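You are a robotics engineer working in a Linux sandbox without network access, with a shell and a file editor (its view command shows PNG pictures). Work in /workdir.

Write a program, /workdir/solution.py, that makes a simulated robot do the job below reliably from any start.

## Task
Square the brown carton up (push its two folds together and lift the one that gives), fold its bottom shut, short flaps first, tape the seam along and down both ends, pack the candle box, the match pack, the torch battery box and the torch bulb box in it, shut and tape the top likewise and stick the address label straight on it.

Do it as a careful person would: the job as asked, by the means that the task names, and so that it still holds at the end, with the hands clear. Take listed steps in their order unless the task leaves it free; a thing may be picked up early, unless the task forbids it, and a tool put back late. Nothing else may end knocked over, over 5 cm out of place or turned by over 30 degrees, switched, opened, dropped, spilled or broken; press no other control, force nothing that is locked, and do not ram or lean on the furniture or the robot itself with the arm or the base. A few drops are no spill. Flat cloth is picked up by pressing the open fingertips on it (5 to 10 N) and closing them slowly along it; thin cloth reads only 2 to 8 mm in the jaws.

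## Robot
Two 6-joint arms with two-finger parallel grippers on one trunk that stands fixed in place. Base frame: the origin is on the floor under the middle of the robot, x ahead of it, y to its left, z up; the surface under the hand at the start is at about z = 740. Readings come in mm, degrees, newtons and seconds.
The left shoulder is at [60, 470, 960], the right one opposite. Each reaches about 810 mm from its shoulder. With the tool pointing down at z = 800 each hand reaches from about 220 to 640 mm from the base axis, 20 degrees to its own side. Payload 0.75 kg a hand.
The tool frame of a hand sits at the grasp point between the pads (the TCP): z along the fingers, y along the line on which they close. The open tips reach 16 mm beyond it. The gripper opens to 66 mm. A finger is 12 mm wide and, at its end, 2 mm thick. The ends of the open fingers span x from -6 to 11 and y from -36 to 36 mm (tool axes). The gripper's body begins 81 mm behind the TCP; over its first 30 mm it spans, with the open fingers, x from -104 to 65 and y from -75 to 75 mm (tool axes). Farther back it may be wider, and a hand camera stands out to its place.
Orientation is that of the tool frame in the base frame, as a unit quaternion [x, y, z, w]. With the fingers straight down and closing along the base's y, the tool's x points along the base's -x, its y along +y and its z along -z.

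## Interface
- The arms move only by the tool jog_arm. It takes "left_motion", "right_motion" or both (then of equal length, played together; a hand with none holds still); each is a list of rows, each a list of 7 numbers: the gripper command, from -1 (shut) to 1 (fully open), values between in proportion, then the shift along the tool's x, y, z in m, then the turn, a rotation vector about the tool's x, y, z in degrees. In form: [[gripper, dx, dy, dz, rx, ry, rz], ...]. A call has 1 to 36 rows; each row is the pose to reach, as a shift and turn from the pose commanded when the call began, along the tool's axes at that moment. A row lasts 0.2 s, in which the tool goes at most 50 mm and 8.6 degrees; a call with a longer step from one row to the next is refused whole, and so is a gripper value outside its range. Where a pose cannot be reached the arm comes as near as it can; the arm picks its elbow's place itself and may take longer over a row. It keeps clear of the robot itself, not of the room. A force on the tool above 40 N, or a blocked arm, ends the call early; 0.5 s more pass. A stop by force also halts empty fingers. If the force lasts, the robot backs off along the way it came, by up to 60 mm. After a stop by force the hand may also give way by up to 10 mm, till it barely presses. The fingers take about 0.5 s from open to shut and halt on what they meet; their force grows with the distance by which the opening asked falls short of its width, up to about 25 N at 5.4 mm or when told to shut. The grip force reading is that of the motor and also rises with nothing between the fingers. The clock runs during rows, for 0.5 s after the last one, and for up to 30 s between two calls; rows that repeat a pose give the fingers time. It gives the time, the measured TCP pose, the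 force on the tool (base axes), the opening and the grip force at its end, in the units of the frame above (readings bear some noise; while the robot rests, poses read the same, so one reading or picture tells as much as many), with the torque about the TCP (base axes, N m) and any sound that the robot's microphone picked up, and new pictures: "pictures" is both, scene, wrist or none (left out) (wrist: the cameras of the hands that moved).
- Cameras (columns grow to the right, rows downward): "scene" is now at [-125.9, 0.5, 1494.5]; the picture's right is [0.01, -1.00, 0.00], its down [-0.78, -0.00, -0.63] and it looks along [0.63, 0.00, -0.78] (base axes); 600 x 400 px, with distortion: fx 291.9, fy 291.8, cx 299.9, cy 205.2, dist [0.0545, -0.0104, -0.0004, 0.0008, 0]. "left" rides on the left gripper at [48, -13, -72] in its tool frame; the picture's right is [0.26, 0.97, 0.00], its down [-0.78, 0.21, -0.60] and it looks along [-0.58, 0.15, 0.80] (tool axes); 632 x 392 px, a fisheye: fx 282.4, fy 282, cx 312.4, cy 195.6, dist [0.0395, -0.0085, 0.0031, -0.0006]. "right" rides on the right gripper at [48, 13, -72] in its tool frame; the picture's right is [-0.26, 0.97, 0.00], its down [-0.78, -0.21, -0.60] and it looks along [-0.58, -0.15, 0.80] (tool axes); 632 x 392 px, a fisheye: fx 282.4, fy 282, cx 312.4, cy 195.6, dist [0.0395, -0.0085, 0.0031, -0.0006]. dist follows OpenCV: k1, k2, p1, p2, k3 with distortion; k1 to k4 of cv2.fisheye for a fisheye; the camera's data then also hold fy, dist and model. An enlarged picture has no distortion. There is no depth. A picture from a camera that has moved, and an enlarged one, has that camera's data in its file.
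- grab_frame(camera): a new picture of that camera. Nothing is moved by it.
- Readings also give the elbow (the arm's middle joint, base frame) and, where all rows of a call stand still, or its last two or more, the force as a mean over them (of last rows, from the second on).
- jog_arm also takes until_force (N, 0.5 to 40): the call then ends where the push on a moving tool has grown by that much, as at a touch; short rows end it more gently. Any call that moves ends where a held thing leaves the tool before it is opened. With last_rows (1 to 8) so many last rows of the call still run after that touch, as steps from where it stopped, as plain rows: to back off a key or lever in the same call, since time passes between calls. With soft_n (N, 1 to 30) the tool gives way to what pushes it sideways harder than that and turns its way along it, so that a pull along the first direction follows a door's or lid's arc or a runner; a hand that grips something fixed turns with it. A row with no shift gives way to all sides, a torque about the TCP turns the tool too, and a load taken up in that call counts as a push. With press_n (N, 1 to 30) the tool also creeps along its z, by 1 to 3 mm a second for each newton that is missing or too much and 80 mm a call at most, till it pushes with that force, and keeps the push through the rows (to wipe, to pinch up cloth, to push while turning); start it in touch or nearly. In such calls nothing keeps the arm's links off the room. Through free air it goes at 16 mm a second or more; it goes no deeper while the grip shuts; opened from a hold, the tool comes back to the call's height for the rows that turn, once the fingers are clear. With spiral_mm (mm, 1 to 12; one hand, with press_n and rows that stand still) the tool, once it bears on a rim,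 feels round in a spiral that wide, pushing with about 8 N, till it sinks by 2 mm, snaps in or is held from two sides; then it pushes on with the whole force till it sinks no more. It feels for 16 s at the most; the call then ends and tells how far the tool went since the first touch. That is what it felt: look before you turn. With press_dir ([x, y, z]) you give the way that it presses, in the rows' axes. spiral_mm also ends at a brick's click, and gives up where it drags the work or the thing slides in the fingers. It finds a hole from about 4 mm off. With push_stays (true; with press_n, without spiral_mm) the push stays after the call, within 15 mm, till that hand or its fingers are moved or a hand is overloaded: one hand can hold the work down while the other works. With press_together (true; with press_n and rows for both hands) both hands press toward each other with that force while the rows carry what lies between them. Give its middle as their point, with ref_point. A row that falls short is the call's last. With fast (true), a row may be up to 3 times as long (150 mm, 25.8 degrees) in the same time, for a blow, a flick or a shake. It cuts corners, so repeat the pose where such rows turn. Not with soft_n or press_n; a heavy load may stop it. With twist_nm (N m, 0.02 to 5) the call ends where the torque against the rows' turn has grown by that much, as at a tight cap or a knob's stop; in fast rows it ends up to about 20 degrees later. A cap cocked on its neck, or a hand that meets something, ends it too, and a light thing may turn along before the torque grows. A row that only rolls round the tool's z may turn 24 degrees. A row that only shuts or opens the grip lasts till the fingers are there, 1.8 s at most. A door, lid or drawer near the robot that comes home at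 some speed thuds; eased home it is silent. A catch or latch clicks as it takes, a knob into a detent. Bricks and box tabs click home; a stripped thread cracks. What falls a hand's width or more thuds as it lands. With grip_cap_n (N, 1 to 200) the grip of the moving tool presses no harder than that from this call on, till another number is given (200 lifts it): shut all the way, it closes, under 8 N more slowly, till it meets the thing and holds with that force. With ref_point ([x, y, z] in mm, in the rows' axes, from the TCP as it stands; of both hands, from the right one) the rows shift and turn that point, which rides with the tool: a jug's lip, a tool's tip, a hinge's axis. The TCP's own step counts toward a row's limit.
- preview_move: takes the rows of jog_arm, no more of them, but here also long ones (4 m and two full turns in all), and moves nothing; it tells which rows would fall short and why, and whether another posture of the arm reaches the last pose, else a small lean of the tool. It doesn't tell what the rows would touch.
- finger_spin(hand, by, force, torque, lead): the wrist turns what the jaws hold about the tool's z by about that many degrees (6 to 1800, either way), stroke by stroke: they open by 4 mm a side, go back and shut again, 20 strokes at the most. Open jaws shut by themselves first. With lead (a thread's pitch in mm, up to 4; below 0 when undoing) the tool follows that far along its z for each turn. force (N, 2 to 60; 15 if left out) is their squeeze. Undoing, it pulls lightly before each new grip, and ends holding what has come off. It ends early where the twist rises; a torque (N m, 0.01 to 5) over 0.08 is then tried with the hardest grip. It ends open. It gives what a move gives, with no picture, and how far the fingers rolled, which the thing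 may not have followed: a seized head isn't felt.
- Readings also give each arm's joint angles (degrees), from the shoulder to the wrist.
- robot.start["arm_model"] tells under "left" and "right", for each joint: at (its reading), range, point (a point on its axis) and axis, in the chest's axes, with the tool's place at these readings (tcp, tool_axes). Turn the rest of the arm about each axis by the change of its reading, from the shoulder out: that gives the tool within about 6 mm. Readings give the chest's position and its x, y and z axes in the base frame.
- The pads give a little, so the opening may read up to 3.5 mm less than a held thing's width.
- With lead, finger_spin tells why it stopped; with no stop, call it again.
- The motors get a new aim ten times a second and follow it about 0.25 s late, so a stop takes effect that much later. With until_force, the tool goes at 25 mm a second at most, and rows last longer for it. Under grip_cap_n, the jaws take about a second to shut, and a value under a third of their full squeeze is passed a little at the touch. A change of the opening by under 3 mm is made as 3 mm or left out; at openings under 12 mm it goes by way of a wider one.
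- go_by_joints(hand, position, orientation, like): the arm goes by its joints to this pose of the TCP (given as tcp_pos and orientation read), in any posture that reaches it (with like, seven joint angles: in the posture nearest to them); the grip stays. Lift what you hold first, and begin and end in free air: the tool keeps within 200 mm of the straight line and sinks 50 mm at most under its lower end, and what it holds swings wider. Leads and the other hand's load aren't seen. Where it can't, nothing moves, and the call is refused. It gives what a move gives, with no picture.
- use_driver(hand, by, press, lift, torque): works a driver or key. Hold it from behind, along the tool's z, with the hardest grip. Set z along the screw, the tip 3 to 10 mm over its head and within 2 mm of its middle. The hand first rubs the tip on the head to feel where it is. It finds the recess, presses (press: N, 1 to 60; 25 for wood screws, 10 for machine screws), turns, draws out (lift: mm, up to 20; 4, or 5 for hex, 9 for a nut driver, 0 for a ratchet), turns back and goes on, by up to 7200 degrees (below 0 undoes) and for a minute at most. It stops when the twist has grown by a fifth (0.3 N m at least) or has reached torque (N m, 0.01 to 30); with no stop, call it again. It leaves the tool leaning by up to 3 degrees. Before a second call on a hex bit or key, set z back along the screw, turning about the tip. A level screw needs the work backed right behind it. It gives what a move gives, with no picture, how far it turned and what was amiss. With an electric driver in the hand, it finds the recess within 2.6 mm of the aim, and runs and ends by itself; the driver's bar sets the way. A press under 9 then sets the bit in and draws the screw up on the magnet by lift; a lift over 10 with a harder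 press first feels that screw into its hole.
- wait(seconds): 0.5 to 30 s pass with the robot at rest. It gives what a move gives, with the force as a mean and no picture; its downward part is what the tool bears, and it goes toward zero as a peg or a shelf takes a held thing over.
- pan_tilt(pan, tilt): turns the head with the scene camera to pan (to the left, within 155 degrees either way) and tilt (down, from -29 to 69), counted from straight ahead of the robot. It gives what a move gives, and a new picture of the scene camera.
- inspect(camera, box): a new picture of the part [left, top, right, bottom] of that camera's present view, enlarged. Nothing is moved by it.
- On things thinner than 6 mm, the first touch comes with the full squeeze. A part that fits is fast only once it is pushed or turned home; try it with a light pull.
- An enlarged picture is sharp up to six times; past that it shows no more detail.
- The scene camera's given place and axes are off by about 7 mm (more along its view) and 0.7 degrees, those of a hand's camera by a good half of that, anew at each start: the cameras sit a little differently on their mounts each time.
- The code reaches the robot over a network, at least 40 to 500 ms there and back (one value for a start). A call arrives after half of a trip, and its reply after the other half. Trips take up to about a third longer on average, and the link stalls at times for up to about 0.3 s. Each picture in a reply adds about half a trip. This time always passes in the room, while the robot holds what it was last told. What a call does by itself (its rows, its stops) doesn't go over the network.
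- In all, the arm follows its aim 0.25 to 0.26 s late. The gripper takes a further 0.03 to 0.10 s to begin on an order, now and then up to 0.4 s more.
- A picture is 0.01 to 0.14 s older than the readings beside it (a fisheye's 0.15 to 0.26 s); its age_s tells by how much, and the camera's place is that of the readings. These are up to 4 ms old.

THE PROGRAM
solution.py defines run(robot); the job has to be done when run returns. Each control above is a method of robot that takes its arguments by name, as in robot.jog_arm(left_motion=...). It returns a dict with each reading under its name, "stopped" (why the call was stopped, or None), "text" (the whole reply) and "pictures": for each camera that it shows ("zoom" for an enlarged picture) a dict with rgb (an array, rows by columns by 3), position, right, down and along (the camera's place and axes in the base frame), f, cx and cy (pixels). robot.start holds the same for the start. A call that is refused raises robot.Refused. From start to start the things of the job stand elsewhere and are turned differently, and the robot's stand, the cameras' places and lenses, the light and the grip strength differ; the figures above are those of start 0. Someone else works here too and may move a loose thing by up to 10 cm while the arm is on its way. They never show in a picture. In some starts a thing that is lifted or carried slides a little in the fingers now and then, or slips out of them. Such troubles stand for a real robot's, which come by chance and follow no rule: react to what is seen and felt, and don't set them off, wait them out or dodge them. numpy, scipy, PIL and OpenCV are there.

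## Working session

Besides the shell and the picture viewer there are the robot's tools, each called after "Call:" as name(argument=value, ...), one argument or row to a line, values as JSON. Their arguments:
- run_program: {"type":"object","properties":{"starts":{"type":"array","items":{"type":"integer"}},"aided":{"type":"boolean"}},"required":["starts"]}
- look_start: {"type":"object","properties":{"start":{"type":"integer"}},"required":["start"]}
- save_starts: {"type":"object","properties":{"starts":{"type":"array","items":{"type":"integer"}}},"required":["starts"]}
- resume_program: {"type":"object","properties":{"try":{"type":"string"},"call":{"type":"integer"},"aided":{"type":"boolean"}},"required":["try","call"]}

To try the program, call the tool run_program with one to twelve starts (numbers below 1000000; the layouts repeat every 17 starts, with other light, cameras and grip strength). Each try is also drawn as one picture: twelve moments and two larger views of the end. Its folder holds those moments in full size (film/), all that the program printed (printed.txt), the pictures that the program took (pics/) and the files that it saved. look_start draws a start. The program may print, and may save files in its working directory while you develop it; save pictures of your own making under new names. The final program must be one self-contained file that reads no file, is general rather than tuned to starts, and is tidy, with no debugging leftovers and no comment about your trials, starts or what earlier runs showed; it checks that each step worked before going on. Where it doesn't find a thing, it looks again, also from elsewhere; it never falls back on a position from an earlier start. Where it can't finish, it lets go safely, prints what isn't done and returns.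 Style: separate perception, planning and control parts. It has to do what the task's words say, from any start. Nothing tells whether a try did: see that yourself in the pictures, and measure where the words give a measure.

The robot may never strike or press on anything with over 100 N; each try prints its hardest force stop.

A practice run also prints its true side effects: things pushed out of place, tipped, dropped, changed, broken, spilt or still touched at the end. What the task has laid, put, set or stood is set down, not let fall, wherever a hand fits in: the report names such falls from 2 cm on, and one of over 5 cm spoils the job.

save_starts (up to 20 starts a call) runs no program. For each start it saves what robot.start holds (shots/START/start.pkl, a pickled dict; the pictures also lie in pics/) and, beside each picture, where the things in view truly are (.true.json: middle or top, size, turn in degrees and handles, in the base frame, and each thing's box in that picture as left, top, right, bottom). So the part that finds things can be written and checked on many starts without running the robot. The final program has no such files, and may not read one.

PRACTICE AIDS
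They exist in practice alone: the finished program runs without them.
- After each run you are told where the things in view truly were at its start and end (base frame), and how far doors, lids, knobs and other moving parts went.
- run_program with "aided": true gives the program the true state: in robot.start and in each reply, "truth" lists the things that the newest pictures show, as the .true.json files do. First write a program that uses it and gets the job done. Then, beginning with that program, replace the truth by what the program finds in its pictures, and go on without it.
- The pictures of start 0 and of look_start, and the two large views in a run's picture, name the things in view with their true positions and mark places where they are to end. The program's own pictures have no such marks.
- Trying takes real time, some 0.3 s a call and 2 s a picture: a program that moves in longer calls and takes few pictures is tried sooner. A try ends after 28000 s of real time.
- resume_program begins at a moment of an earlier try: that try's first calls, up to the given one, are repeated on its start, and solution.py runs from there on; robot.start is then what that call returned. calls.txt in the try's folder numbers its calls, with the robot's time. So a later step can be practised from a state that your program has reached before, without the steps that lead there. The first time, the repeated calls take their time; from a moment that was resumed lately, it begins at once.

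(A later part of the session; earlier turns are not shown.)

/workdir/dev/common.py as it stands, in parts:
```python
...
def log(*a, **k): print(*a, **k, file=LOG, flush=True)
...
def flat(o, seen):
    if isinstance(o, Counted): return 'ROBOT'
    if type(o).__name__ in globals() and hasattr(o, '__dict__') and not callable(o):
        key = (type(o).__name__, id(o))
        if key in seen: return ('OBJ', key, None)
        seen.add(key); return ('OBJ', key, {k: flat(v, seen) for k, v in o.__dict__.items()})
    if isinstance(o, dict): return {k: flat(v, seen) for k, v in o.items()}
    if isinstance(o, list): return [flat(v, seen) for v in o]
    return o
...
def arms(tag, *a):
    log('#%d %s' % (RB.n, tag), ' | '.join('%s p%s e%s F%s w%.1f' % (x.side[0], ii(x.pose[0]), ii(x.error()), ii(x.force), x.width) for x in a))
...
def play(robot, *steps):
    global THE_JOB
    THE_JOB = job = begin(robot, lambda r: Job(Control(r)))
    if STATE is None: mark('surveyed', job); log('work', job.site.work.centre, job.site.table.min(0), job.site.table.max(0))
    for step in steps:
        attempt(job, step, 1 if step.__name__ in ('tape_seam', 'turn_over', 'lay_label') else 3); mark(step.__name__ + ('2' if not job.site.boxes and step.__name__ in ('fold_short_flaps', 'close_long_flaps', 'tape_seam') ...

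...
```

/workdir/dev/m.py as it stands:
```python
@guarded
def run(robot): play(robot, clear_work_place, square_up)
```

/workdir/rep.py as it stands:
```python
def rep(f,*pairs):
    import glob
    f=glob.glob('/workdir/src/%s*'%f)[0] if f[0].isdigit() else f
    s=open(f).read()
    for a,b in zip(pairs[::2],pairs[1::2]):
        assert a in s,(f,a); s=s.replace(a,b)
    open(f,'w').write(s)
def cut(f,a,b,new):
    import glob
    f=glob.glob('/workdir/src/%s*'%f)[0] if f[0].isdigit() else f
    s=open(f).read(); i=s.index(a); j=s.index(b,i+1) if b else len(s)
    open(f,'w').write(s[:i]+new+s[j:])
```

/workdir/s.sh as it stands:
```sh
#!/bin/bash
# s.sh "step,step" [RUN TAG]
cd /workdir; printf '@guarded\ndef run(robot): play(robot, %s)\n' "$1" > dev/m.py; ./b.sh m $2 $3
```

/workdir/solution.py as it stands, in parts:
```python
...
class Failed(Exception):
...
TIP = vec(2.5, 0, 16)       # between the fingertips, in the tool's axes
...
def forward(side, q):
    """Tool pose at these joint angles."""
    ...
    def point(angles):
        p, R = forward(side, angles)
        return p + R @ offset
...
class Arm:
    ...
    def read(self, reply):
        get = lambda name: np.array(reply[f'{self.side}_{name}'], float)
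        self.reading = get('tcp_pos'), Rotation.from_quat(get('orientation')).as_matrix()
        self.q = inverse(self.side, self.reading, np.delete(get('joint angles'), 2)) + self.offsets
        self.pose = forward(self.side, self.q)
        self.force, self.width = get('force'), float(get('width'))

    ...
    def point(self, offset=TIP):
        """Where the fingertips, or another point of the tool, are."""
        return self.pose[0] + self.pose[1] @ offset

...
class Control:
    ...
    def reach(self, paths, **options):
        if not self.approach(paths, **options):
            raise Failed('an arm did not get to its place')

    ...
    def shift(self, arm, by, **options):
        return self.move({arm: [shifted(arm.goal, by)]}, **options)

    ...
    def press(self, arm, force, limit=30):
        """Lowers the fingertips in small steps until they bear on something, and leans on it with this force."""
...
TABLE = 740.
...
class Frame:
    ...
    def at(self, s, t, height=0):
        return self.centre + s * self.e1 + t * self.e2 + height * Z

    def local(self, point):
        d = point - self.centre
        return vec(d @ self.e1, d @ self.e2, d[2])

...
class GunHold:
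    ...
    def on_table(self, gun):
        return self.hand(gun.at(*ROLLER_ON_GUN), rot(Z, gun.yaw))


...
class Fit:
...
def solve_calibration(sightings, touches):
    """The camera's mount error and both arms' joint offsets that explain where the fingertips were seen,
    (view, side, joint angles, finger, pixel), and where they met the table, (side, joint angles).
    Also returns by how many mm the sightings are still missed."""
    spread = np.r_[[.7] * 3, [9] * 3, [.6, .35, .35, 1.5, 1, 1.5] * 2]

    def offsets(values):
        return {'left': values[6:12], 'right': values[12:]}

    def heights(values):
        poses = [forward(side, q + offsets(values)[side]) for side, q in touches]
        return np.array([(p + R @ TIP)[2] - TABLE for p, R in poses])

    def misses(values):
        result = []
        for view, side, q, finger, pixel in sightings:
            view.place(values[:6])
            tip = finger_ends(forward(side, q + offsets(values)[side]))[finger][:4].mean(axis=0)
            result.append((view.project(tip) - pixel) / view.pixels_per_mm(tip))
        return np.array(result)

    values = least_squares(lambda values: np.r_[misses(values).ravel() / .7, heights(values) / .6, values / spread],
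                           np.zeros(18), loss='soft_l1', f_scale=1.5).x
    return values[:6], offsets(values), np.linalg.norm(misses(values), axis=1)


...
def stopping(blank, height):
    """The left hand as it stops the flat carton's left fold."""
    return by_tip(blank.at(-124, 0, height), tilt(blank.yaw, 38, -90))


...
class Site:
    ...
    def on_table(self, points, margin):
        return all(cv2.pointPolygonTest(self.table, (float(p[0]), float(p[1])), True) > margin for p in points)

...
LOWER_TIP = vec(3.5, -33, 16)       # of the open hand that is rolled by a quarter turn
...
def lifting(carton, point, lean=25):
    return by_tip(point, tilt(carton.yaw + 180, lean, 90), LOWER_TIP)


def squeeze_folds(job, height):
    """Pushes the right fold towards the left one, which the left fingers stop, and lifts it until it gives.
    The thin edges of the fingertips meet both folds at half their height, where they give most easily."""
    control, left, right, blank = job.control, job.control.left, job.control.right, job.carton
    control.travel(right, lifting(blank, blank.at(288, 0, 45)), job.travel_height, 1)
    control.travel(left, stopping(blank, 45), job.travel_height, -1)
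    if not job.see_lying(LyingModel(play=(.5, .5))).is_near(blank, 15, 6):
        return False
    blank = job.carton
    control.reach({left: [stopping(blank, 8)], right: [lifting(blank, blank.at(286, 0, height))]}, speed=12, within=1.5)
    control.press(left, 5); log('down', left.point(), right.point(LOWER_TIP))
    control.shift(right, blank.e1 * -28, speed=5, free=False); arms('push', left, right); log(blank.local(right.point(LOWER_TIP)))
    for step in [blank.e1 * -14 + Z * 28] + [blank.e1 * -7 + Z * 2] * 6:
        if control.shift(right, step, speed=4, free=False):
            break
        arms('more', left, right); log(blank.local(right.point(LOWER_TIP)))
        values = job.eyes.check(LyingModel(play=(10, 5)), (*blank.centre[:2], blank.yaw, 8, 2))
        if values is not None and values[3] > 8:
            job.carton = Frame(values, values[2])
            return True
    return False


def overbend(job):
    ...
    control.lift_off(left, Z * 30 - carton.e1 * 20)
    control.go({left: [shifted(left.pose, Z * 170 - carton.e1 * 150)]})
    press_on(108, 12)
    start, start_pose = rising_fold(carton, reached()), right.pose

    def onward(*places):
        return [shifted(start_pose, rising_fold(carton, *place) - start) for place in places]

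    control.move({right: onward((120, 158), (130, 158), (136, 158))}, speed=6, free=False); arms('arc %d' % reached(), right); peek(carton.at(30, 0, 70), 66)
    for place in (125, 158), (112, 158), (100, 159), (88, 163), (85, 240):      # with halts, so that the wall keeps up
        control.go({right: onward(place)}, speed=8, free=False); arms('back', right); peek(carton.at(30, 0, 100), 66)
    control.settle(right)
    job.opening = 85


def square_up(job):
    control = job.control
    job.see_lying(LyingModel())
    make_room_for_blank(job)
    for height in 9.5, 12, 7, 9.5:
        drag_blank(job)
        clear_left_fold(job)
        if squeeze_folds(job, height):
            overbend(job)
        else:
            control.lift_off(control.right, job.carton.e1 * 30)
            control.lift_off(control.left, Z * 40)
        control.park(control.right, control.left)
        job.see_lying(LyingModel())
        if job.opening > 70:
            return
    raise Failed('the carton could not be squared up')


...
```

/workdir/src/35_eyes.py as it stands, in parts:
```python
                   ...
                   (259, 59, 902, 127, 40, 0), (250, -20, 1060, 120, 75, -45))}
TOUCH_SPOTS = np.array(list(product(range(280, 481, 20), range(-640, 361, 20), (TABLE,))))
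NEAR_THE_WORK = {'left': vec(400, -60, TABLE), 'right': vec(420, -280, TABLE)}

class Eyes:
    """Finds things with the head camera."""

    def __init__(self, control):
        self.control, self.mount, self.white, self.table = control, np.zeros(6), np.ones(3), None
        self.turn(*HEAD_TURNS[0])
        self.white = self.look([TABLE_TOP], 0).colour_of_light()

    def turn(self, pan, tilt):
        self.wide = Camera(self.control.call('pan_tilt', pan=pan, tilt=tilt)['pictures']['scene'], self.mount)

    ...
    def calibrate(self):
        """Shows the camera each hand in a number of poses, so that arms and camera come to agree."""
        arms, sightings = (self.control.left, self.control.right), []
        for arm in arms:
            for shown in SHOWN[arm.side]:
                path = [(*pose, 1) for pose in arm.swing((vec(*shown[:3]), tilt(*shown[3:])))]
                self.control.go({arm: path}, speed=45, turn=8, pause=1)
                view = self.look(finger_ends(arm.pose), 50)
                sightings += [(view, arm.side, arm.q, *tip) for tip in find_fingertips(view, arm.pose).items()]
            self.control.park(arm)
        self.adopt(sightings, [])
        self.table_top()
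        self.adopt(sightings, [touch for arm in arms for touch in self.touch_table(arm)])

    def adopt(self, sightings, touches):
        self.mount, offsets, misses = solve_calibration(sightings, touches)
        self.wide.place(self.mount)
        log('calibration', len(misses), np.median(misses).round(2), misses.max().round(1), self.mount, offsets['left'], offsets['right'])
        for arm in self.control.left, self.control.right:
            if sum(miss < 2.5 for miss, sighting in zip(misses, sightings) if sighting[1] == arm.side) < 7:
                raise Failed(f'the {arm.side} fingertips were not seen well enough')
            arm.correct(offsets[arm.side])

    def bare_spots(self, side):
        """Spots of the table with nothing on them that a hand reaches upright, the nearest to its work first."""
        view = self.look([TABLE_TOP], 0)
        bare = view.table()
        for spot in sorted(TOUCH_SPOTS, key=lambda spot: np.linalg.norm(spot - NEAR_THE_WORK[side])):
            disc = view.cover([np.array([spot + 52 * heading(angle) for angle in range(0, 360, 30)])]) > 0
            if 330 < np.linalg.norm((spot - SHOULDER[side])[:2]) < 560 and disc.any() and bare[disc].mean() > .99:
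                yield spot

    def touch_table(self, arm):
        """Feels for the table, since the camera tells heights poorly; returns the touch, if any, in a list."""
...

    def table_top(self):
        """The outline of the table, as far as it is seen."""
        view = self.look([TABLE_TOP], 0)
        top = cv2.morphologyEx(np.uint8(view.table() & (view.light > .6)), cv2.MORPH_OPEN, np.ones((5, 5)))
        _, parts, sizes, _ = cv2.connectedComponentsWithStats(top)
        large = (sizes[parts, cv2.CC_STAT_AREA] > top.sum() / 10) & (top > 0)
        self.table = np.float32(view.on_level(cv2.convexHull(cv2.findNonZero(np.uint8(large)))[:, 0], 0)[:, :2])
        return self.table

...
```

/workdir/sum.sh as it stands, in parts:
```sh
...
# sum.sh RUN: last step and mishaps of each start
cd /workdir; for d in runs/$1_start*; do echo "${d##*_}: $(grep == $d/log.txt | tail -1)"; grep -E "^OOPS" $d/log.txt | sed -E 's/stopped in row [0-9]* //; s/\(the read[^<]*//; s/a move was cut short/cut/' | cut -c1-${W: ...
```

Call:
run_program(
  starts=[45,47,46,30],
  aided=true,
)

```text
start 45: the program ran to its end; ended at 355 s after 214 calls; force stops 0; side effects: none; picture: runs/111_start45/film.png
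truly, at the start (base frame, mm): brown carton middle [311.0, -217.0, 742.0], turned -70.0 degrees; candle box middle [426.0, 0.0, 758.0], turned -2.0 degrees; brown carton inside top [269.0, -232.0, 823.0], turned -70.0 degrees; match pack middle [312.0, 136.0, 755.0], turned 105.0 degrees; torch battery box middle [340.0, 227.0, 755.0], turned 75.0 degrees; torch bulb box middle [577.0, -56.0, 757.0], turned 115.0 degrees; address label middle [440.0, 162.0, 815.0], turned -94.0 degrees; brown carton left wall middle [300.0, -184.0, 748.0], turned to 2.0 degrees (shut 90.0, open 0.0); brown carton left top flap middle [382.0, -154.0, 748.0], turned to 0.0 degrees (shut 90.0, open 0.0); brown carton left bottom flap middle [217.0, -213.0, 748.0], turned to 0.0 degrees (shut 90.0, open 0.0); brown carton front top flap middle [397.0, -186.0, 742.0], turned to 0.0 degrees (shut 90.0, open 0.0); brown carton front bottom flap middle [225.0, -247.0, 742.0], turned to 0.0 degrees (shut 90.0, open 0.0); label feeder middle [466.0, 160.0, 777.0], turned -94.0 degrees; brown carton back wall middle [365.0, -367.0, 751.0], turned to 178.0 degrees (shut 90.0, open 0.0); brown carton back top flap middle [451.0, -337.0, 751.0], turned to 0.0 degrees (shut 90.0, open 0.0); brown carton back bottom flap middle [279.0, -398.0, 751.0], turned to 0.0 degrees (shut 90.0, open 0.0)
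truly, at the end (base frame, mm): brown carton middle [375.0, -216.0, 742.0], turned -86.0 degrees; candle box middle [427.0, 320.0, 758.0], turned 68.0 degrees; brown carton inside top [330.0, -219.0, 823.0], turned -86.0 degrees; match pack middle [285.0, 342.0, 755.0], turned -90.0 degrees; torch battery box middle [340.0, 227.0, 755.0], turned 75.0 degrees; torch bulb box middle [287.0, 115.0, 757.0], turned 159.0 degrees; address label middle [440.0, 162.0, 815.0], turned -94.0 degrees; brown carton right bottom flap middle [296.0, -352.0, 822.0], turned to 0.0 degrees (shut 90.0, open 0.0); brown carton right wall middle [383.0, -346.0, 822.0], turned to 80.6 degrees (shut 90.0, open 0.0); red tape gun middle [462.0, -585.0, 769.0], turned 13.0 degrees; brown carton right top flap middle [471.0, -339.0, 822.0], turned to 0.0 degrees (shut 90.0, open 0.0); brown carton back bottom flap middle [285.0, -248.0, 903.0], turned to 0.0 degrees (shut 90.0, open 0.0); brown carton back wall middle [376.0, -242.0, 903.0], turned to 99.4 degrees (shut 90.0, open 0.0); brown carton back top flap middle [467.0, -236.0, 903.0], turned to 0.0 degrees (shut 90.0, open 0.0); label feeder middle [466.0, 160.0, 777.0], turned -94.0 degrees; brown carton front bottom flap middle [283.0, -222.0, 742.0], turned to 0.0 degrees (shut 90.0, open 0.0)
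truly, parts that move: brown carton left wall turns from 90 (shut) to 0 (open) degrees: 2 at the start, 2 to 135 on the way, 80.6 at the end; brown carton left top flap turns from 90 (shut) to 0 (open) degrees: 0 at the start, 0 to 0 on the way, 0 at the end; brown carton left bottom flap turns from 90 (shut) to 0 (open) degrees: 0 at the start, 0 to 0 on the way, 0 at the end; brown carton front top flap turns from 90 (shut) to 0 (open) degrees: 0 at the start, 0 to 0.3 on the way, 0.3 at the end; brown carton front bottom flap turns from 90 (shut) to 0 (open) degrees: 0 at the start, 0 to 0 on the way, 0 at the end; brown carton back wall turns from 90 (shut) to 0 (open) degrees: 178 at the start, 45 to 178 on the way, 99.4 at the end; brown carton back top flap turns from 90 (shut) to 0 (open) degrees: 0 at the start, 0 to 0 on the way, 0 at the end; brown carton back bottom flap turns from 90 (shut) to 0 (open) degrees: 0 at the start, 0 to 0 on the way, 0 at the end

start 47: the program ran to its end; ended at 421 s after 232 calls; force stops 0; side effects: none; picture: runs/111_start47/film.png
truly, at the start (base frame, mm): brown carton middle [390.0, -270.0, 742.0], turned -90.0 degrees; candle box middle [315.0, -85.0, 758.0], turned -88.0 degrees; brown carton inside top [345.0, -270.0, 823.0], turned -90.0 degrees; match pack middle [348.0, 0.0, 755.0], turned 2.0 degrees; torch battery box middle [366.0, 112.0, 755.0], turned -55.0 degrees; torch bulb box middle [538.0, -49.0, 757.0], turned 79.0 degrees; address label middle [485.0, 50.0, 815.0], turned -90.0 degrees; brown carton back wall middle [390.0, -430.0, 751.0], turned to 178.0 degrees (shut 90.0, open 0.0); brown carton back bottom flap middle [299.0, -430.0, 751.0], turned to 0.0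 degrees (shut 90.0, open 0.0); brown carton front bottom flap middle [299.0, -270.0, 742.0], turned to 0.0 degrees (shut 90.0, open 0.0); brown carton left bottom flap middle [303.0, -235.0, 748.0], turned to 0.0 degrees (shut 90.0, open 0.0); brown carton left wall middle [390.0, -235.0, 748.0], turned to 2.0 degrees (shut 90.0, open 0.0); brown carton back top flap middle [481.0, -430.0, 751.0], turned to 0.0 degrees (shut 90.0, open 0.0); brown carton front top flap middle [481.0, -270.0, 742.0], turned to 0.0 degrees (shut 90.0, open 0.0); brown carton left top flap middle [477.0, -235.0, 748.0], turned to 0.0 degrees (shut 90.0, open 0.0); label feeder middle [511.0, 50.0, 777.0], turned -90.0 degrees
truly, at the end (base frame, mm): brown carton middle [368.0, -256.0, 742.0], turned -94.0 degrees; candle box middle [559.0, 218.0, 758.0], turned 162.0 degrees; brown carton inside top [323.0, -253.0, 823.0], turned -94.0 degrees; match pack middle [402.0, 277.0, 755.0], turned 60.0 degrees; torch battery box middle [281.0, 278.0, 755.0], turned 19.0 degrees; torch bulb box middle [503.0, 281.0, 757.0], turned -23.0 degrees; address label middle [486.0, 51.0, 815.0], turned -89.0 degrees; brown carton right wall middle [359.0, -386.0, 822.0], turned to 80.1 degrees (shut 90.0, open 0.0); brown carton right bottom flap middle [272.0, -380.0, 822.0], turned to 0.0 degrees (shut 90.0, open 0.0); brown carton back wall middle [366.0, -283.0, 903.0], turned to 99.9 degrees (shut 90.0, open 0.0); brown carton right top flap middle [446.0, -392.0, 822.0], turned to 0.0 degrees (shut 90.0, open 0.0); brown carton back bottom flap middle [275.0, -276.0, 903.0], turned to 0.0 degrees (shut 90.0, open 0.0); brown carton back top flap middle [457.0, -289.0, 903.0], turned to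 0.0 degrees (shut 90.0, open 0.0); red tape gun middle [404.0, -663.0, 769.0], turned 5.0 degrees; brown carton front bottom flap middle [277.0, -249.0, 742.0], turned to 0.0 degrees (shut 90.0, open 0.0); brown carton front top flap middle [459.0, -262.0, 742.0], turned to 0.4 degrees (shut 90.0, open 0.0)
truly, parts that move: brown carton back wall turns from 90 (shut) to 0 (open) degrees: 178 at the start, 45 to 178 on the way, 99.9 at the end; brown carton back bottom flap turns from 90 (shut) to 0 (open) degrees: 0 at the start, 0 to 0 on the way, 0 at the end; brown carton front bottom flap turns from 90 (shut) to 0 (open) degrees: 0 at the start, 0 to 0 on the way, 0 at the end; brown carton left bottom flap turns from 90 (shut) to 0 (open) degrees: 0 at the start, 0 to 0 on the way, 0 at the end; brown carton left wall turns from 90 (shut) to 0 (open) degrees: 2 at the start, 2 to 135 on the way, 80.1 at the end; brown carton back top flap turns from 90 (shut) to 0 (open) degrees: 0 at the start, 0 to 0 on the way, 0 at the end; brown carton front top flap turns from 90 (shut) to 0 (open) degrees: 0 at the start, 0 to 0.4 on the way, 0.4 at the end; brown carton left top flap turns from 90 (shut) to 0 (open) degrees: 0 at the start, 0 to 0 on the way, 0 at the end
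Trying the step clear_work_place again because the work place could not be cleared.

start 46: the program ran to its end; ended at 95 s after 46 calls; force stops 1, the hardest at 46 N; side effects: none; picture: runs/111_start46/film.png
truly, at the start (base frame, mm): brown carton middle [402.0, -144.0, 742.0], turned -60.0 degrees; candle box middle [418.0, 69.0, 758.0], turned 112.0 degrees; brown carton inside top [364.0, -166.0, 823.0], turned -60.0 degrees; match pack middle [393.0, 349.0, 755.0], turned 137.0 degrees; torch battery box middle [331.0, 168.0, 755.0], turned 157.0 degrees; torch bulb box middle [561.0, 84.0, 757.0], turned -10.0 degrees; address label middle [504.0, 224.0, 815.0], turned -83.0 degrees; brown carton left bottom flap middle [309.0, -157.0, 748.0], turned to 0.0 degrees (shut 90.0, open 0.0); brown carton front bottom flap middle [323.0, -189.0, 742.0], turned to 0.0 degrees (shut 90.0, open 0.0); brown carton left wall middle [385.0, -113.0, 748.0], turned to 2.0 degrees (shut 90.0, open 0.0); brown carton back bottom flap middle [402.0, -328.0, 751.0], turned to 0.0 degrees (shut 90.0, open 0.0); brown carton back wall middle [482.0, -283.0, 751.0], turned to 178.0 degrees (shut 90.0, open 0.0); brown carton left top flap middle [461.0, -70.0, 748.0], turned to 0.0 degrees (shut 90.0, open 0.0); brown carton front top flap middle [481.0, -99.0, 742.0], turned to 0.0 degrees (shut 90.0, open 0.0); brown carton back top flap middle [561.0, -237.0, 751.0], turned to 0.0 degrees (shut 90.0, open 0.0); label feeder middle [530.0, 227.0, 777.0], turned -83.0 degrees
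truly, at the end (base frame, mm): brown carton middle [402.0, -144.0, 742.0], turned -60.0 degrees; candle box middle [353.0, 47.0, 758.0], turned 113.0 degrees; brown carton inside top [364.0, -166.0, 823.0], turned -60.0 degrees; match pack middle [393.0, 349.0, 755.0], turned 137.0 degrees; torch battery box middle [331.0, 168.0, 755.0], turned 157.0 degrees; torch bulb box middle [561.0, 84.0, 757.0], turned -10.0 degrees; address label middle [504.0, 224.0, 815.0], turned -83.0 degrees; brown carton left wall middle [385.0, -113.0, 748.0], turned to 2.0 degrees (shut 90.0, open 0.0); brown carton left top flap middle [461.0, -70.0, 748.0], turned to 0.0 degrees (shut 90.0, open 0.0); brown carton left bottom flap middle [309.0, -157.0, 748.0], turned to 0.0 degrees (shut 90.0, open 0.0); brown carton front top flap middle [481.0, -99.0, 742.0], turned to 0.0 degrees (shut 90.0, open 0.0); brown carton front bottom flap middle [323.0, -189.0, 742.0], turned to 0.0 degrees (shut 90.0, open 0.0); label feeder middle [530.0, 227.0, 777.0], turned -83.0 degrees; brown carton back wall middle [482.0, -283.0, 751.0], turned to 178.0 degrees (shut 90.0, open 0.0); red tape gun middle [508.0, -533.0, 769.0], turned -2.0 degrees; brown carton back top flap middle [561.0, -237.0, 751.0], turned to 0.0 degrees (shut 90.0, open 0.0)
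truly, parts that move: brown carton left bottom flap turns from 90 (shut) to 0 (open) degrees: 0 at the start, 0 to 0 on the way, 0 at the end; brown carton front bottom flap turns from 90 (shut) to 0 (open) degrees: 0 at the start, 0 to 0 on the way, 0 at the end; brown carton left wall turns from 90 (shut) to 0 (open) degrees: 2 at the start, 2 to 2 on the way, 2 at the end; brown carton back bottom flap turns from 90 (shut) to 0 (open) degrees: 0 at the start, 0 to 0 on the way, 0 at the end; brown carton back wall turns from 90 (shut) to 0 (open) degrees: 178 at the start, 178 to 178 on the way, 178 at the end; brown carton left top flap turns from 90 (shut) to 0 (open) degrees: 0 at the start, 0 to 0 on the way, 0 at the end; brown carton front top flap turns from 90 (shut) to 0 (open) degrees: 0 at the start, 0 to 0 on the way, 0 at the end; brown carton back top flap turns from 90 (shut) to 0 (open) degrees: 0 at the start, 0 to 0 on the way, 0 at the end

start 30: the program ran to its end; ended at 511 s after 246 calls; force stops 0; side effects: none; picture: runs/111_start30/film.png
truly, at the start (base frame, mm): candle box middle [315.0, -85.0, 758.0], turned -88.0 degrees; brown carton inside top [345.0, -270.0, 823.0], turned -90.0 degrees; match pack middle [348.0, 0.0, 755.0], turned 2.0 degrees; torch battery box middle [366.0, 112.0, 755.0], turned -55.0 degrees; torch bulb box middle [538.0, -49.0, 757.0], turned 79.0 degrees; address label middle [485.0, 50.0, 815.0], turned -90.0 degrees; brown carton back wall middle [390.0, -430.0, 751.0], turned to 178.0 degrees (shut 90.0, open 0.0); brown carton left wall middle [390.0, -235.0, 748.0], turned to 2.0 degrees (shut 90.0, open 0.0); brown carton back top flap middle [481.0, -430.0, 751.0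], turned to 0.0 degrees (shut 90.0, open 0.0); brown carton front top flap middle [481.0, -270.0, 742.0], turned to 0.0 degrees (shut 90.0, open 0.0); brown carton left top flap middle [477.0, -235.0, 748.0], turned to 0.0 degrees (shut 90.0, open 0.0); brown carton back bottom flap middle [299.0, -430.0, 751.0], turned to 0.0 degrees (shut 90.0, open 0.0); brown carton front bottom flap middle [299.0, -270.0, 742.0], turned to 0.0 degrees (shut 90.0, open 0.0); brown carton left bottom flap middle [303.0, -235.0, 748.0], turned to 0.0 degrees (shut 90.0, open 0.0); red tape gun middle [404.0, -663.0, 769.0], turned 5.0 degrees; carton leaflet middle [789.0, -350.0, 873.0], turned -90.0 degrees
truly, at the end (base frame, mm): brown carton middle [361.0, -254.0, 742.0], turned -90.0 degrees; candle box middle [562.0, 216.0, 758.0], turned 153.0 degrees; match pack middle [402.0, 278.0, 755.0], turned 61.0 degrees; torch battery box middle [284.0, 277.0, 755.0], turned 18.0 degrees; torch bulb box middle [501.0, 279.0, 757.0], turned -23.0 degrees; address label middle [487.0, 51.0, 815.0], turned -89.0 degrees; brown carton right wall middle [361.0, -382.0, 823.0], turned to 81.9 degrees (shut 90.0, open 0.0); brown carton right bottom flap middle [274.0, -383.0, 822.0], turned to 0.0 degrees (shut 90.0, open 0.0); brown carton back wall middle [361.0, -277.0, 904.0], turned to 98.1 degrees (shut 90.0, open 0.0); brown carton right top flap middle [449.0, -382.0, 822.0], turned to 0.0 degrees (shut 90.0, open 0.0); brown carton back bottom flap middle [269.0, -277.0, 904.0], turned to 0.0 degrees (shut 90.0, open 0.0); brown carton back top flap middle [452.0, -276.0, 904.0], turned to 0.0 degrees (shut 90.0, open 0.0); red tape gun middle [404.0, -663.0, 769.0], turned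 5.0 degrees; brown carton front bottom flap middle [269.0, -255.0, 742.0], turned to 0.0 degrees (shut 90.0, open 0.0); brown carton front top flap middle [452.0, -254.0, 742.0], turned to 0.4 degrees (shut 90.0, open 0.0); brown carton left wall middle [360.0, -149.0, 823.0], turned to 81.9 degrees (shut 90.0, open 0.0)
truly, parts that move: brown carton back wall turns from 90 (shut) to 0 (open) degrees: 178 at the start, 45 to 178 on the way, 98.1 at the end; brown carton left wall turns from 90 (shut) to 0 (open) degrees: 2 at the start, 2 to 135 on the way, 81.9 at the end; brown carton back top flap turns from 90 (shut) to 0 (open) degrees: 0 at the start, 0 to 0 on the way, 0 at the end; brown carton front top flap turns from 90 (shut) to 0 (open) degrees: 0 at the start, 0 to 0.4 on the way, 0.4 at the end; brown carton left top flap turns from 90 (shut) to 0 (open) degrees: 0 at the start, 0 to 0 on the way, 0 at the end; brown carton back bottom flap turns from 90 (shut) to 0 (open) degrees: 0 at the start, 0 to 0 on the way, 0 at the end; brown carton front bottom flap turns from 90 (shut) to 0 (open) degrees: 0 at the start, 0 to 0 on the way, 0 at the end; brown carton left bottom flap turns from 90 (shut) to 0 (open) degrees: 0 at the start, 0 to 0 on the way, 0 at the end
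Trying the step clear_work_place again because the work place could not be cleared.
```

```bash
cd /workdir && for s in 45 47 46 30; do echo S$s; grep -E "^calib|^touch|FAIL|!#|^down| more |drag [0-9]|^\(.*\[|see (candle|address)" runs/111_start$s/log.txt | sed -E 's/np.float64//g' | cut -c1-150 | awk '/see candle/{if(c++)next}1'; done
```

```text
S45
calibration 30 0.56 1.8 [-0.1  0.3  0.3 -0.9  7.9  8.3] [-1.   0.1  0.4  2.7  1.7  1.2] [-0.7 -0.1  0.4  2.   1.6 -0.7]
touch left [341.3   2.5 736.9]
touch right [ 483.7 -140.5  738.2]
calibration 30 0.64 1.7 [-0.   0.3  0.3 -0.8  7.8  6.9] [-1.  -0.   0.2  2.6  2.   1.5] [-0.7 -0.2  0.2  2.   1.7 -0.7]
   #83 see address label (432,162,-94) q0.96 0.00 | (440,162,815) -94.0 t0
   #87 see candle box (418,1,-1) q1.00 0.01 | (426,0,758) -2.0 t0
down [347.2 -81.6 739. ] [ 376.4 -490.   750.3]
#195 more l p(352,-70,752) e(3,2,0) F(-5,8,10) w0.0 | r p(375,-441,806) e(2,-17,0) F(6,-10,-6) w66.0
#197 more l p(354,-69,752) e(6,3,0) F(-4,8,10) w0.0 | r p(376,-437,809) e(4,-20,1) F(6,-13,-3) w66.0
S47
calibration 30 0.46 1.3 [ 0.6 -0.3  0.2 -1.3  3.5 -2.8] [-0.8 -0.5 -0.2  0.7  1.1  0.4] [ 1.5 -0.4 -0.3 -2.6 -1.3 -1.9]
touch left [279.1  61.8 742.6]
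touch right [ 459.  -101.7  745.3]
calibration 30 0.7 1.5 [ 0.3 -0.2  0.2 -1.5  2.3 -1.2] [-0.8 -0.3  0.   0.9  0.9  0.3] [ 1.5 -0.  -0.2 -2.7 -1.5 -1.8]
   #73 see address label (486,53,-89) q0.97 0.00 | (485,50,815) -90.0 t0
   #77 see candle box (317,-85,-87) q0.96 0.00 | (315,-85,758) -88.0 t0
down [ 363.  -119.8  742.1] [ 354.5 -527.7  749. ]
#215 more l p(374,-105,755) e(8,4,0) F(-4,10,11) w0.0 | r p(360,-481,806) e(2,-19,0) F(5,-14,-5) w65.9
S46
calibration 29 0.44 1.4 [ 0.   0.   0.1  2.8 -1.3  1.8] [ 0.5 -0.   0.2 -3.   0.8 -0.3] [-0.2 -0.2  0.1  2.2 -1.5  4.9]
  !#45 stopped in row 3 (left hand): the force on the tool passed its limit at 46 N (the readings are from after the  []
FAIL Failed('an arm did not get to its place') < reach:375 < touch_table:1093 < calibrate:1066 < __init__:1350 < <lambda>:2669
S30
calibration 29 0.52 1.4 [ 0.6 -1.   0.2 -0.4  9.2 11.9] [-0.8 -0.5 -0.1  0.7  1.2  0.6] [ 1.6 -0.5 -0.3 -2.6 -1.2 -1.6]
touch left [280.1  62.9 743.4]
touch right [ 459.6 -102.4  746.5]
calibration 29 0.74 2.1 [ 0.3 -1.   0.2 -0.6  7.6 13.7] [-0.8 -0.3  0.1  0.8  0.9  0.4] [ 1.5 -0.  -0.1 -2.7 -1.5 -1.5]
   #70 see address label (486,53,-89) q0.97 0.00 | (485,50,815) -90.0 t0
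   #74 see candle box (317,-84,-88) q0.86 0.00 | (315,-85,758) -88.0 t0
down [ 362.7 -118.9  742.9] [ 351.9 -524.3  749. ]
#229 more l p(365,-108,755) e(0,1,-1) F(-7,12,14) w0.0 | r p(361,-482,807) e(2,-21,1) F(3,-14,-4) w66.1
```

```bash
cd /workdir && cat > e.py <<'E'
from rep import *
cut('35','    def bare_spots','    def table_top','')
cut('35','TOUCH_SPOTS =','\n\nclass Eyes','')
rep('35','''        self.adopt(sightings, [])
        self.table_top()
        self.adopt(sightings, [touch for arm in arms for touch in self.touch_table(arm)])

    def adopt(self, sightings, touches):
        self.mount, offsets, misses = solve_calibration(sightings, touches)
''','''        self.adjust({})

    def adjust(self, on_table):
        """Corrects camera and arms. The camera tells heights poorly; {arm: point of its tool} that touch the table help."""
        touches = [(arm.side, arm.q - arm.offsets, point) for arm, point in on_table.items()
                   if abs(arm.point(point)[2] - TABLE) < 12]
        self.mount, offsets, misses = solve_calibration(self.sightings, touches)
''',"zip(misses, sightings)","zip(misses, self.sightings)",
'''        arms, sightings = (self.control.left, self.control.right), []
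        for arm in arms:
''','''        for arm in self.control.left, self.control.right:
''',"                sightings += [","                self.sightings += [",
"np.ones(3), None\n        self.turn","np.ones(3), None\n        self.sightings = []\n        self.turn")
rep('33','(side, joint angles).','(side, joint angles, point of the tool).',
'''        poses = [forward(side, q + offsets(values)[side]) for side, q in touches]
        return np.array([(p + R @ TIP)[2] - TABLE for p, R in poses])
''','''        poses = [(*forward(side, q + offsets(values)[side]), point) for side, q, point in touches]
        return np.array([(p + R @ point)[2] - TABLE - 1 for p, R, point in poses])
''')
cut('40',"    control.reach({left: [stopping(blank, 8)]","    control.shift(right, blank.e1 * -28",'''    control.reach({left: [stopping(blank, 11)], right: [lifting(blank, blank.at(286, 0, 11))]}, speed=12, within=1.5)
    control.press(left, 5)
    control.press(right, 4); log('down', left.point(), right.point(LOWER_TIP))
    job.eyes.adjust({left: TIP, right: LOWER_TIP}); log('down', left.point(), right.point(LOWER_TIP))
    fold = blank.at(286, 0, blank.local(right.point(LOWER_TIP))[2] + height)
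    control.reach({right: [lifting(blank, fold + Z * 8), lifting(blank, fold)]}, speed=8, within=1.2); log('down', fold, right.point(LOWER_TIP))
''')
rep('40','for height in 9.5, 12, 7, 9.5:','for height in 8.5, 11, 6, 8.5:',"(136, 158))}, speed=6, free=False)","(136, 158))}, speed=6, free=False, pause=10)")
E
PYTHONPATH=. python3 e.py; sed -n 12,20p src/35_eyes.py; ./s.sh "clear_work_place, square_up"; sed -i 's/attempt(job, step, 1 if step.__name__ in (/attempt(job, step, 1 if step.__name__ in ("clear_work_place", /' solution.py; grep -c '"clear_work_place", ' solution.py; grep -n "attempt(job, step" dev/common.py | cut -c1-120
```

```text
         'right': ((420, -480, 896, 140, 30, 0), (390, -500, 912, 75, 40, 0), (240, -430, 1040, 85, 60, 0),
                   (266, -245, 1047, 150, 40, 0), (420, -250, 900, 120, 25, 0), (280, -142, 925, 90, 40, -45),
                   (259, 59, 902, 127, 40, 0), (250, -20, 1060, 120, 75, -45))}


class Eyes:
    """Finds things with the head camera."""

    def __init__(self, control):
1
103:        attempt(job, step, 1 if step.__name__ in ('tape_seam', 'turn_over', 'lay_label') else 3); mark(step.__name__
130:        attempt(job, step); mark(step.__name__ + ('2' if job.length != TUBE and step.__name__ in ('fold_short_flaps'
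```

Call:
run_program(
  starts=[45,46],
  aided=true,
)

```text
start 45: the program ran to its end; ended at 93 s after 57 calls; force stops 0; side effects: none; picture: runs/112_start45/film.png
truly, at the start (base frame, mm): brown carton middle [311.0, -217.0, 742.0], turned -70.0 degrees; candle box middle [426.0, 0.0, 758.0], turned -2.0 degrees; brown carton inside top [269.0, -232.0, 823.0], turned -70.0 degrees; match pack middle [312.0, 136.0, 755.0], turned 105.0 degrees; torch battery box middle [340.0, 227.0, 755.0], turned 75.0 degrees; torch bulb box middle [577.0, -56.0, 757.0], turned 115.0 degrees; address label middle [440.0, 162.0, 815.0], turned -94.0 degrees; brown carton left wall middle [300.0, -184.0, 748.0], turned to 2.0 degrees (shut 90.0, open 0.0); brown carton left top flap middle [382.0, -154.0, 748.0], turned to 0.0 degrees (shut 90.0, open 0.0); brown carton left bottom flap middle [217.0, -213.0, 748.0], turned to 0.0 degrees (shut 90.0, open 0.0); brown carton front top flap middle [397.0, -186.0, 742.0], turned to 0.0 degrees (shut 90.0, open 0.0); brown carton front bottom flap middle [225.0, -247.0, 742.0], turned to 0.0 degrees (shut 90.0, open 0.0); label feeder middle [466.0, 160.0, 777.0], turned -94.0 degrees; brown carton back wall middle [365.0, -367.0, 751.0], turned to 178.0 degrees (shut 90.0, open 0.0); brown carton back top flap middle [451.0, -337.0, 751.0], turned to 0.0 degrees (shut 90.0, open 0.0); brown carton back bottom flap middle [279.0, -398.0, 751.0], turned to 0.0 degrees (shut 90.0, open 0.0)
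truly, at the end (base frame, mm): brown carton middle [311.0, -217.0, 742.0], turned -70.0 degrees; candle box middle [426.0, 0.0, 758.0], turned -2.0 degrees; brown carton inside top [269.0, -232.0, 823.0], turned -70.0 degrees; match pack middle [312.0, 136.0, 755.0], turned 105.0 degrees; torch battery box middle [340.0, 227.0, 755.0], turned 75.0 degrees; torch bulb box middle [577.0, -56.0, 757.0], turned 115.0 degrees; address label middle [440.0, 162.0, 815.0], turned -94.0 degrees; red tape gun middle [462.0, -585.0, 769.0], turned 13.0 degrees; brown carton back bottom flap middle [279.0, -398.0, 751.0], turned to 0.0 degrees (shut 90.0, open 0.0); brown carton back wall middle [365.0, -367.0, 751.0], turned to 178.0 degrees (shut 90.0, open 0.0); brown carton back top flap middle [451.0, -337.0, 751.0], turned to 0.0 degrees (shut 90.0, open 0.0); label feeder middle [466.0, 160.0, 777.0], turned -94.0 degrees; brown carton front bottom flap middle [225.0, -247.0, 742.0], turned to 0.0 degrees (shut 90.0, open 0.0); brown carton left bottom flap middle [217.0, -213.0, 748.0], turned to 0.0 degrees (shut 90.0, open 0.0); brown carton left wall middle [300.0, -184.0, 748.0], turned to 2.0 degrees (shut 90.0, open 0.0); brown carton front top flap middle [397.0, -186.0, 742.0], turned to 0.0 degrees (shut 90.0, open 0.0)
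truly, parts that move: brown carton left wall turns from 90 (shut) to 0 (open) degrees: 2 at the start, 2 to 2 on the way, 2 at the end; brown carton left top flap turns from 90 (shut) to 0 (open) degrees: 0 at the start, 0 to 0 on the way, 0 at the end; brown carton left bottom flap turns from 90 (shut) to 0 (open) degrees: 0 at the start, 0 to 0 on the way, 0 at the end; brown carton front top flap turns from 90 (shut) to 0 (open) degrees: 0 at the start, 0 to 0 on the way, 0 at the end; brown carton front bottom flap turns from 90 (shut) to 0 (open) degrees: 0 at the start, 0 to 0 on the way, 0 at the end; brown carton back wall turns from 90 (shut) to 0 (open) degrees: 178 at the start, 178 to 178 on the way, 178 at the end; brown carton back top flap turns from 90 (shut) to 0 (open) degrees: 0 at the start, 0 to 0 on the way, 0 at the end; brown carton back bottom flap turns from 90 (shut) to 0 (open) degrees: 0 at the start, 0 to 0 on the way, 0 at the end

start 46: the program ran to its end; ended at 93 s after 57 calls; force stops 0; side effects: none; picture: runs/112_start46/film.png
truly, at the start (base frame, mm): brown carton middle [402.0, -144.0, 742.0], turned -60.0 degrees; candle box middle [418.0, 69.0, 758.0], turned 112.0 degrees; brown carton inside top [364.0, -166.0, 823.0], turned -60.0 degrees; match pack middle [393.0, 349.0, 755.0], turned 137.0 degrees; torch battery box middle [331.0, 168.0, 755.0], turned 157.0 degrees; torch bulb box middle [561.0, 84.0, 757.0], turned -10.0 degrees; address label middle [504.0, 224.0, 815.0], turned -83.0 degrees; brown carton left bottom flap middle [309.0, -157.0, 748.0], turned to 0.0 degrees (shut 90.0, open 0.0); brown carton front bottom flap middle [323.0, -189.0, 742.0], turned to 0.0 degrees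 (shut 90.0, open 0.0); brown carton left wall middle [385.0, -113.0, 748.0], turned to 2.0 degrees (shut 90.0, open 0.0); brown carton back bottom flap middle [402.0, -328.0, 751.0], turned to 0.0 degrees (shut 90.0, open 0.0); brown carton back wall middle [482.0, -283.0, 751.0], turned to 178.0 degrees (shut 90.0, open 0.0); brown carton left top flap middle [461.0, -70.0, 748.0], turned to 0.0 degrees (shut 90.0, open 0.0); brown carton front top flap middle [481.0, -99.0, 742.0], turned to 0.0 degrees (shut 90.0, open 0.0); brown carton back top flap middle [561.0, -237.0, 751.0], turned to 0.0 degrees (shut 90.0, open 0.0); label feeder middle [530.0, 227.0, 777.0], turned -83.0 degrees
truly, at the end (base frame, mm): brown carton middle [402.0, -144.0, 742.0], turned -60.0 degrees; candle box middle [418.0, 69.0, 758.0], turned 112.0 degrees; brown carton inside top [364.0, -166.0, 823.0], turned -60.0 degrees; match pack middle [393.0, 349.0, 755.0], turned 137.0 degrees; torch battery box middle [331.0, 168.0, 755.0], turned 157.0 degrees; torch bulb box middle [561.0, 84.0, 757.0], turned -10.0 degrees; address label middle [504.0, 224.0, 815.0], turned -83.0 degrees; red tape gun middle [508.0, -533.0, 769.0], turned -2.0 degrees; brown carton back bottom flap middle [402.0, -328.0, 751.0], turned to 0.0 degrees (shut 90.0, open 0.0); label feeder middle [530.0, 227.0, 777.0], turned -83.0 degrees; brown carton back wall middle [482.0, -283.0, 751.0], turned to 178.0 degrees (shut 90.0, open 0.0); brown carton front bottom flap middle [323.0, -189.0, 742.0], turned to 0.0 degrees (shut 90.0, open 0.0)
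truly, parts that move: brown carton left bottom flap turns from 90 (shut) to 0 (open) degrees: 0 at the start, 0 to 0 on the way, 0 at the end; brown carton front bottom flap turns from 90 (shut) to 0 (open) degrees: 0 at the start, 0 to 0 on the way, 0 at the end; brown carton left wall turns from 90 (shut) to 0 (open) degrees: 2 at the start, 2 to 2 on the way, 2 at the end; brown carton back bottom flap turns from 90 (shut) to 0 (open) degrees: 0 at the start, 0 to 0 on the way, 0 at the end; brown carton back wall turns from 90 (shut) to 0 (open) degrees: 178 at the start, 178 to 178 on the way, 178 at the end; brown carton left top flap turns from 90 (shut) to 0 (open) degrees: 0 at the start, 0 to 0 on the way, 0 at the end; brown carton front top flap turns from 90 (shut) to 0 (open) degrees: 0 at the start, 0 to 0 on the way, 0 at the end; brown carton back top flap turns from 90 (shut) to 0 (open) degrees: 0 at the start, 0 to 0 on the way, 0 at the end
```

```bash
cd /workdir && for s in 45 46; do echo S$s; grep -E "^calib|^touch|FAIL|OOPS|!#|^down| more |drag [0-9]|^\(.*\[|took|lean 9" runs/112_start$s/log.txt | sed -E 's/np.float64//g' | cut -c1-150 | head -36; done
```

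```text
S45
calibration 30 0.55 1.8 [-0.1  0.3  0.3 -1.1  7.7  8.1] [-1.1  0.2  0.3  2.6  1.7  1.1] [-0.7 -0.1  0.3  2.   1.7 -0.6]
FAIL PicklingError("Can't pickle <class '<run_path>.View'>: import of module '<run_path>' failed") < mark:2570 < play:2650 < run:2670 < run:2588
S46
calibration 29 0.57 1.2 [ 0.   0.   0.1  2.7 -1.4  1.7] [ 0.5 -0.   0.1 -3.   0.8 -0.1] [-0.2 -0.2  0.1  2.2 -1.4  4.9]
FAIL PicklingError("Can't pickle <class '<run_path>.View'>: import of module '<run_path>' failed") < mark:2570 < play:2650 < run:2670 < run:2588
```

```bash
cd /workdir && python3 - <<'E'
s=open('dev/common.py').read()
s=s.replace("    if isinstance(o, Counted): return 'ROBOT'\n","    if isinstance(o, Counted): return 'ROBOT'\n    if isinstance(o, np.ndarray) and o.size > 5000: return None\n    if isinstance(o, tuple) and o and isinstance(o[0], View): o = list(o)\n")
open('dev/common.py','w').write(s)
E
sed -n 8,24p src/32_fit.py; ./s.sh "clear_work_place, square_up"; sed -i 's/        attempt(job, step); mark/        attempt(job, step, 1); mark/' solution.py
```

```text
class Camera:
    """The head camera as a picture's data give it, put right by the error of its mount."""

    def __init__(self, picture, mount):
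        self.data = {name: value for name, value in picture.items() if name != 'rgb'}
        self.focus, self.middle = picture['f'], vec(picture['cx'], picture['cy'])
        self.place(mount)

    def place(self, mount):
        """The mount's error is a turn and a shift in the camera's own axes."""
        axes = np.column_stack([self.data[name] for name in ('right', 'down', 'along')])
        self.origin = self.data['position'] + axes @ mount[3:]
        self.axes = axes @ Rotation.from_rotvec(mount[:3], degrees=True).as_matrix()

    def project(self, points):
```

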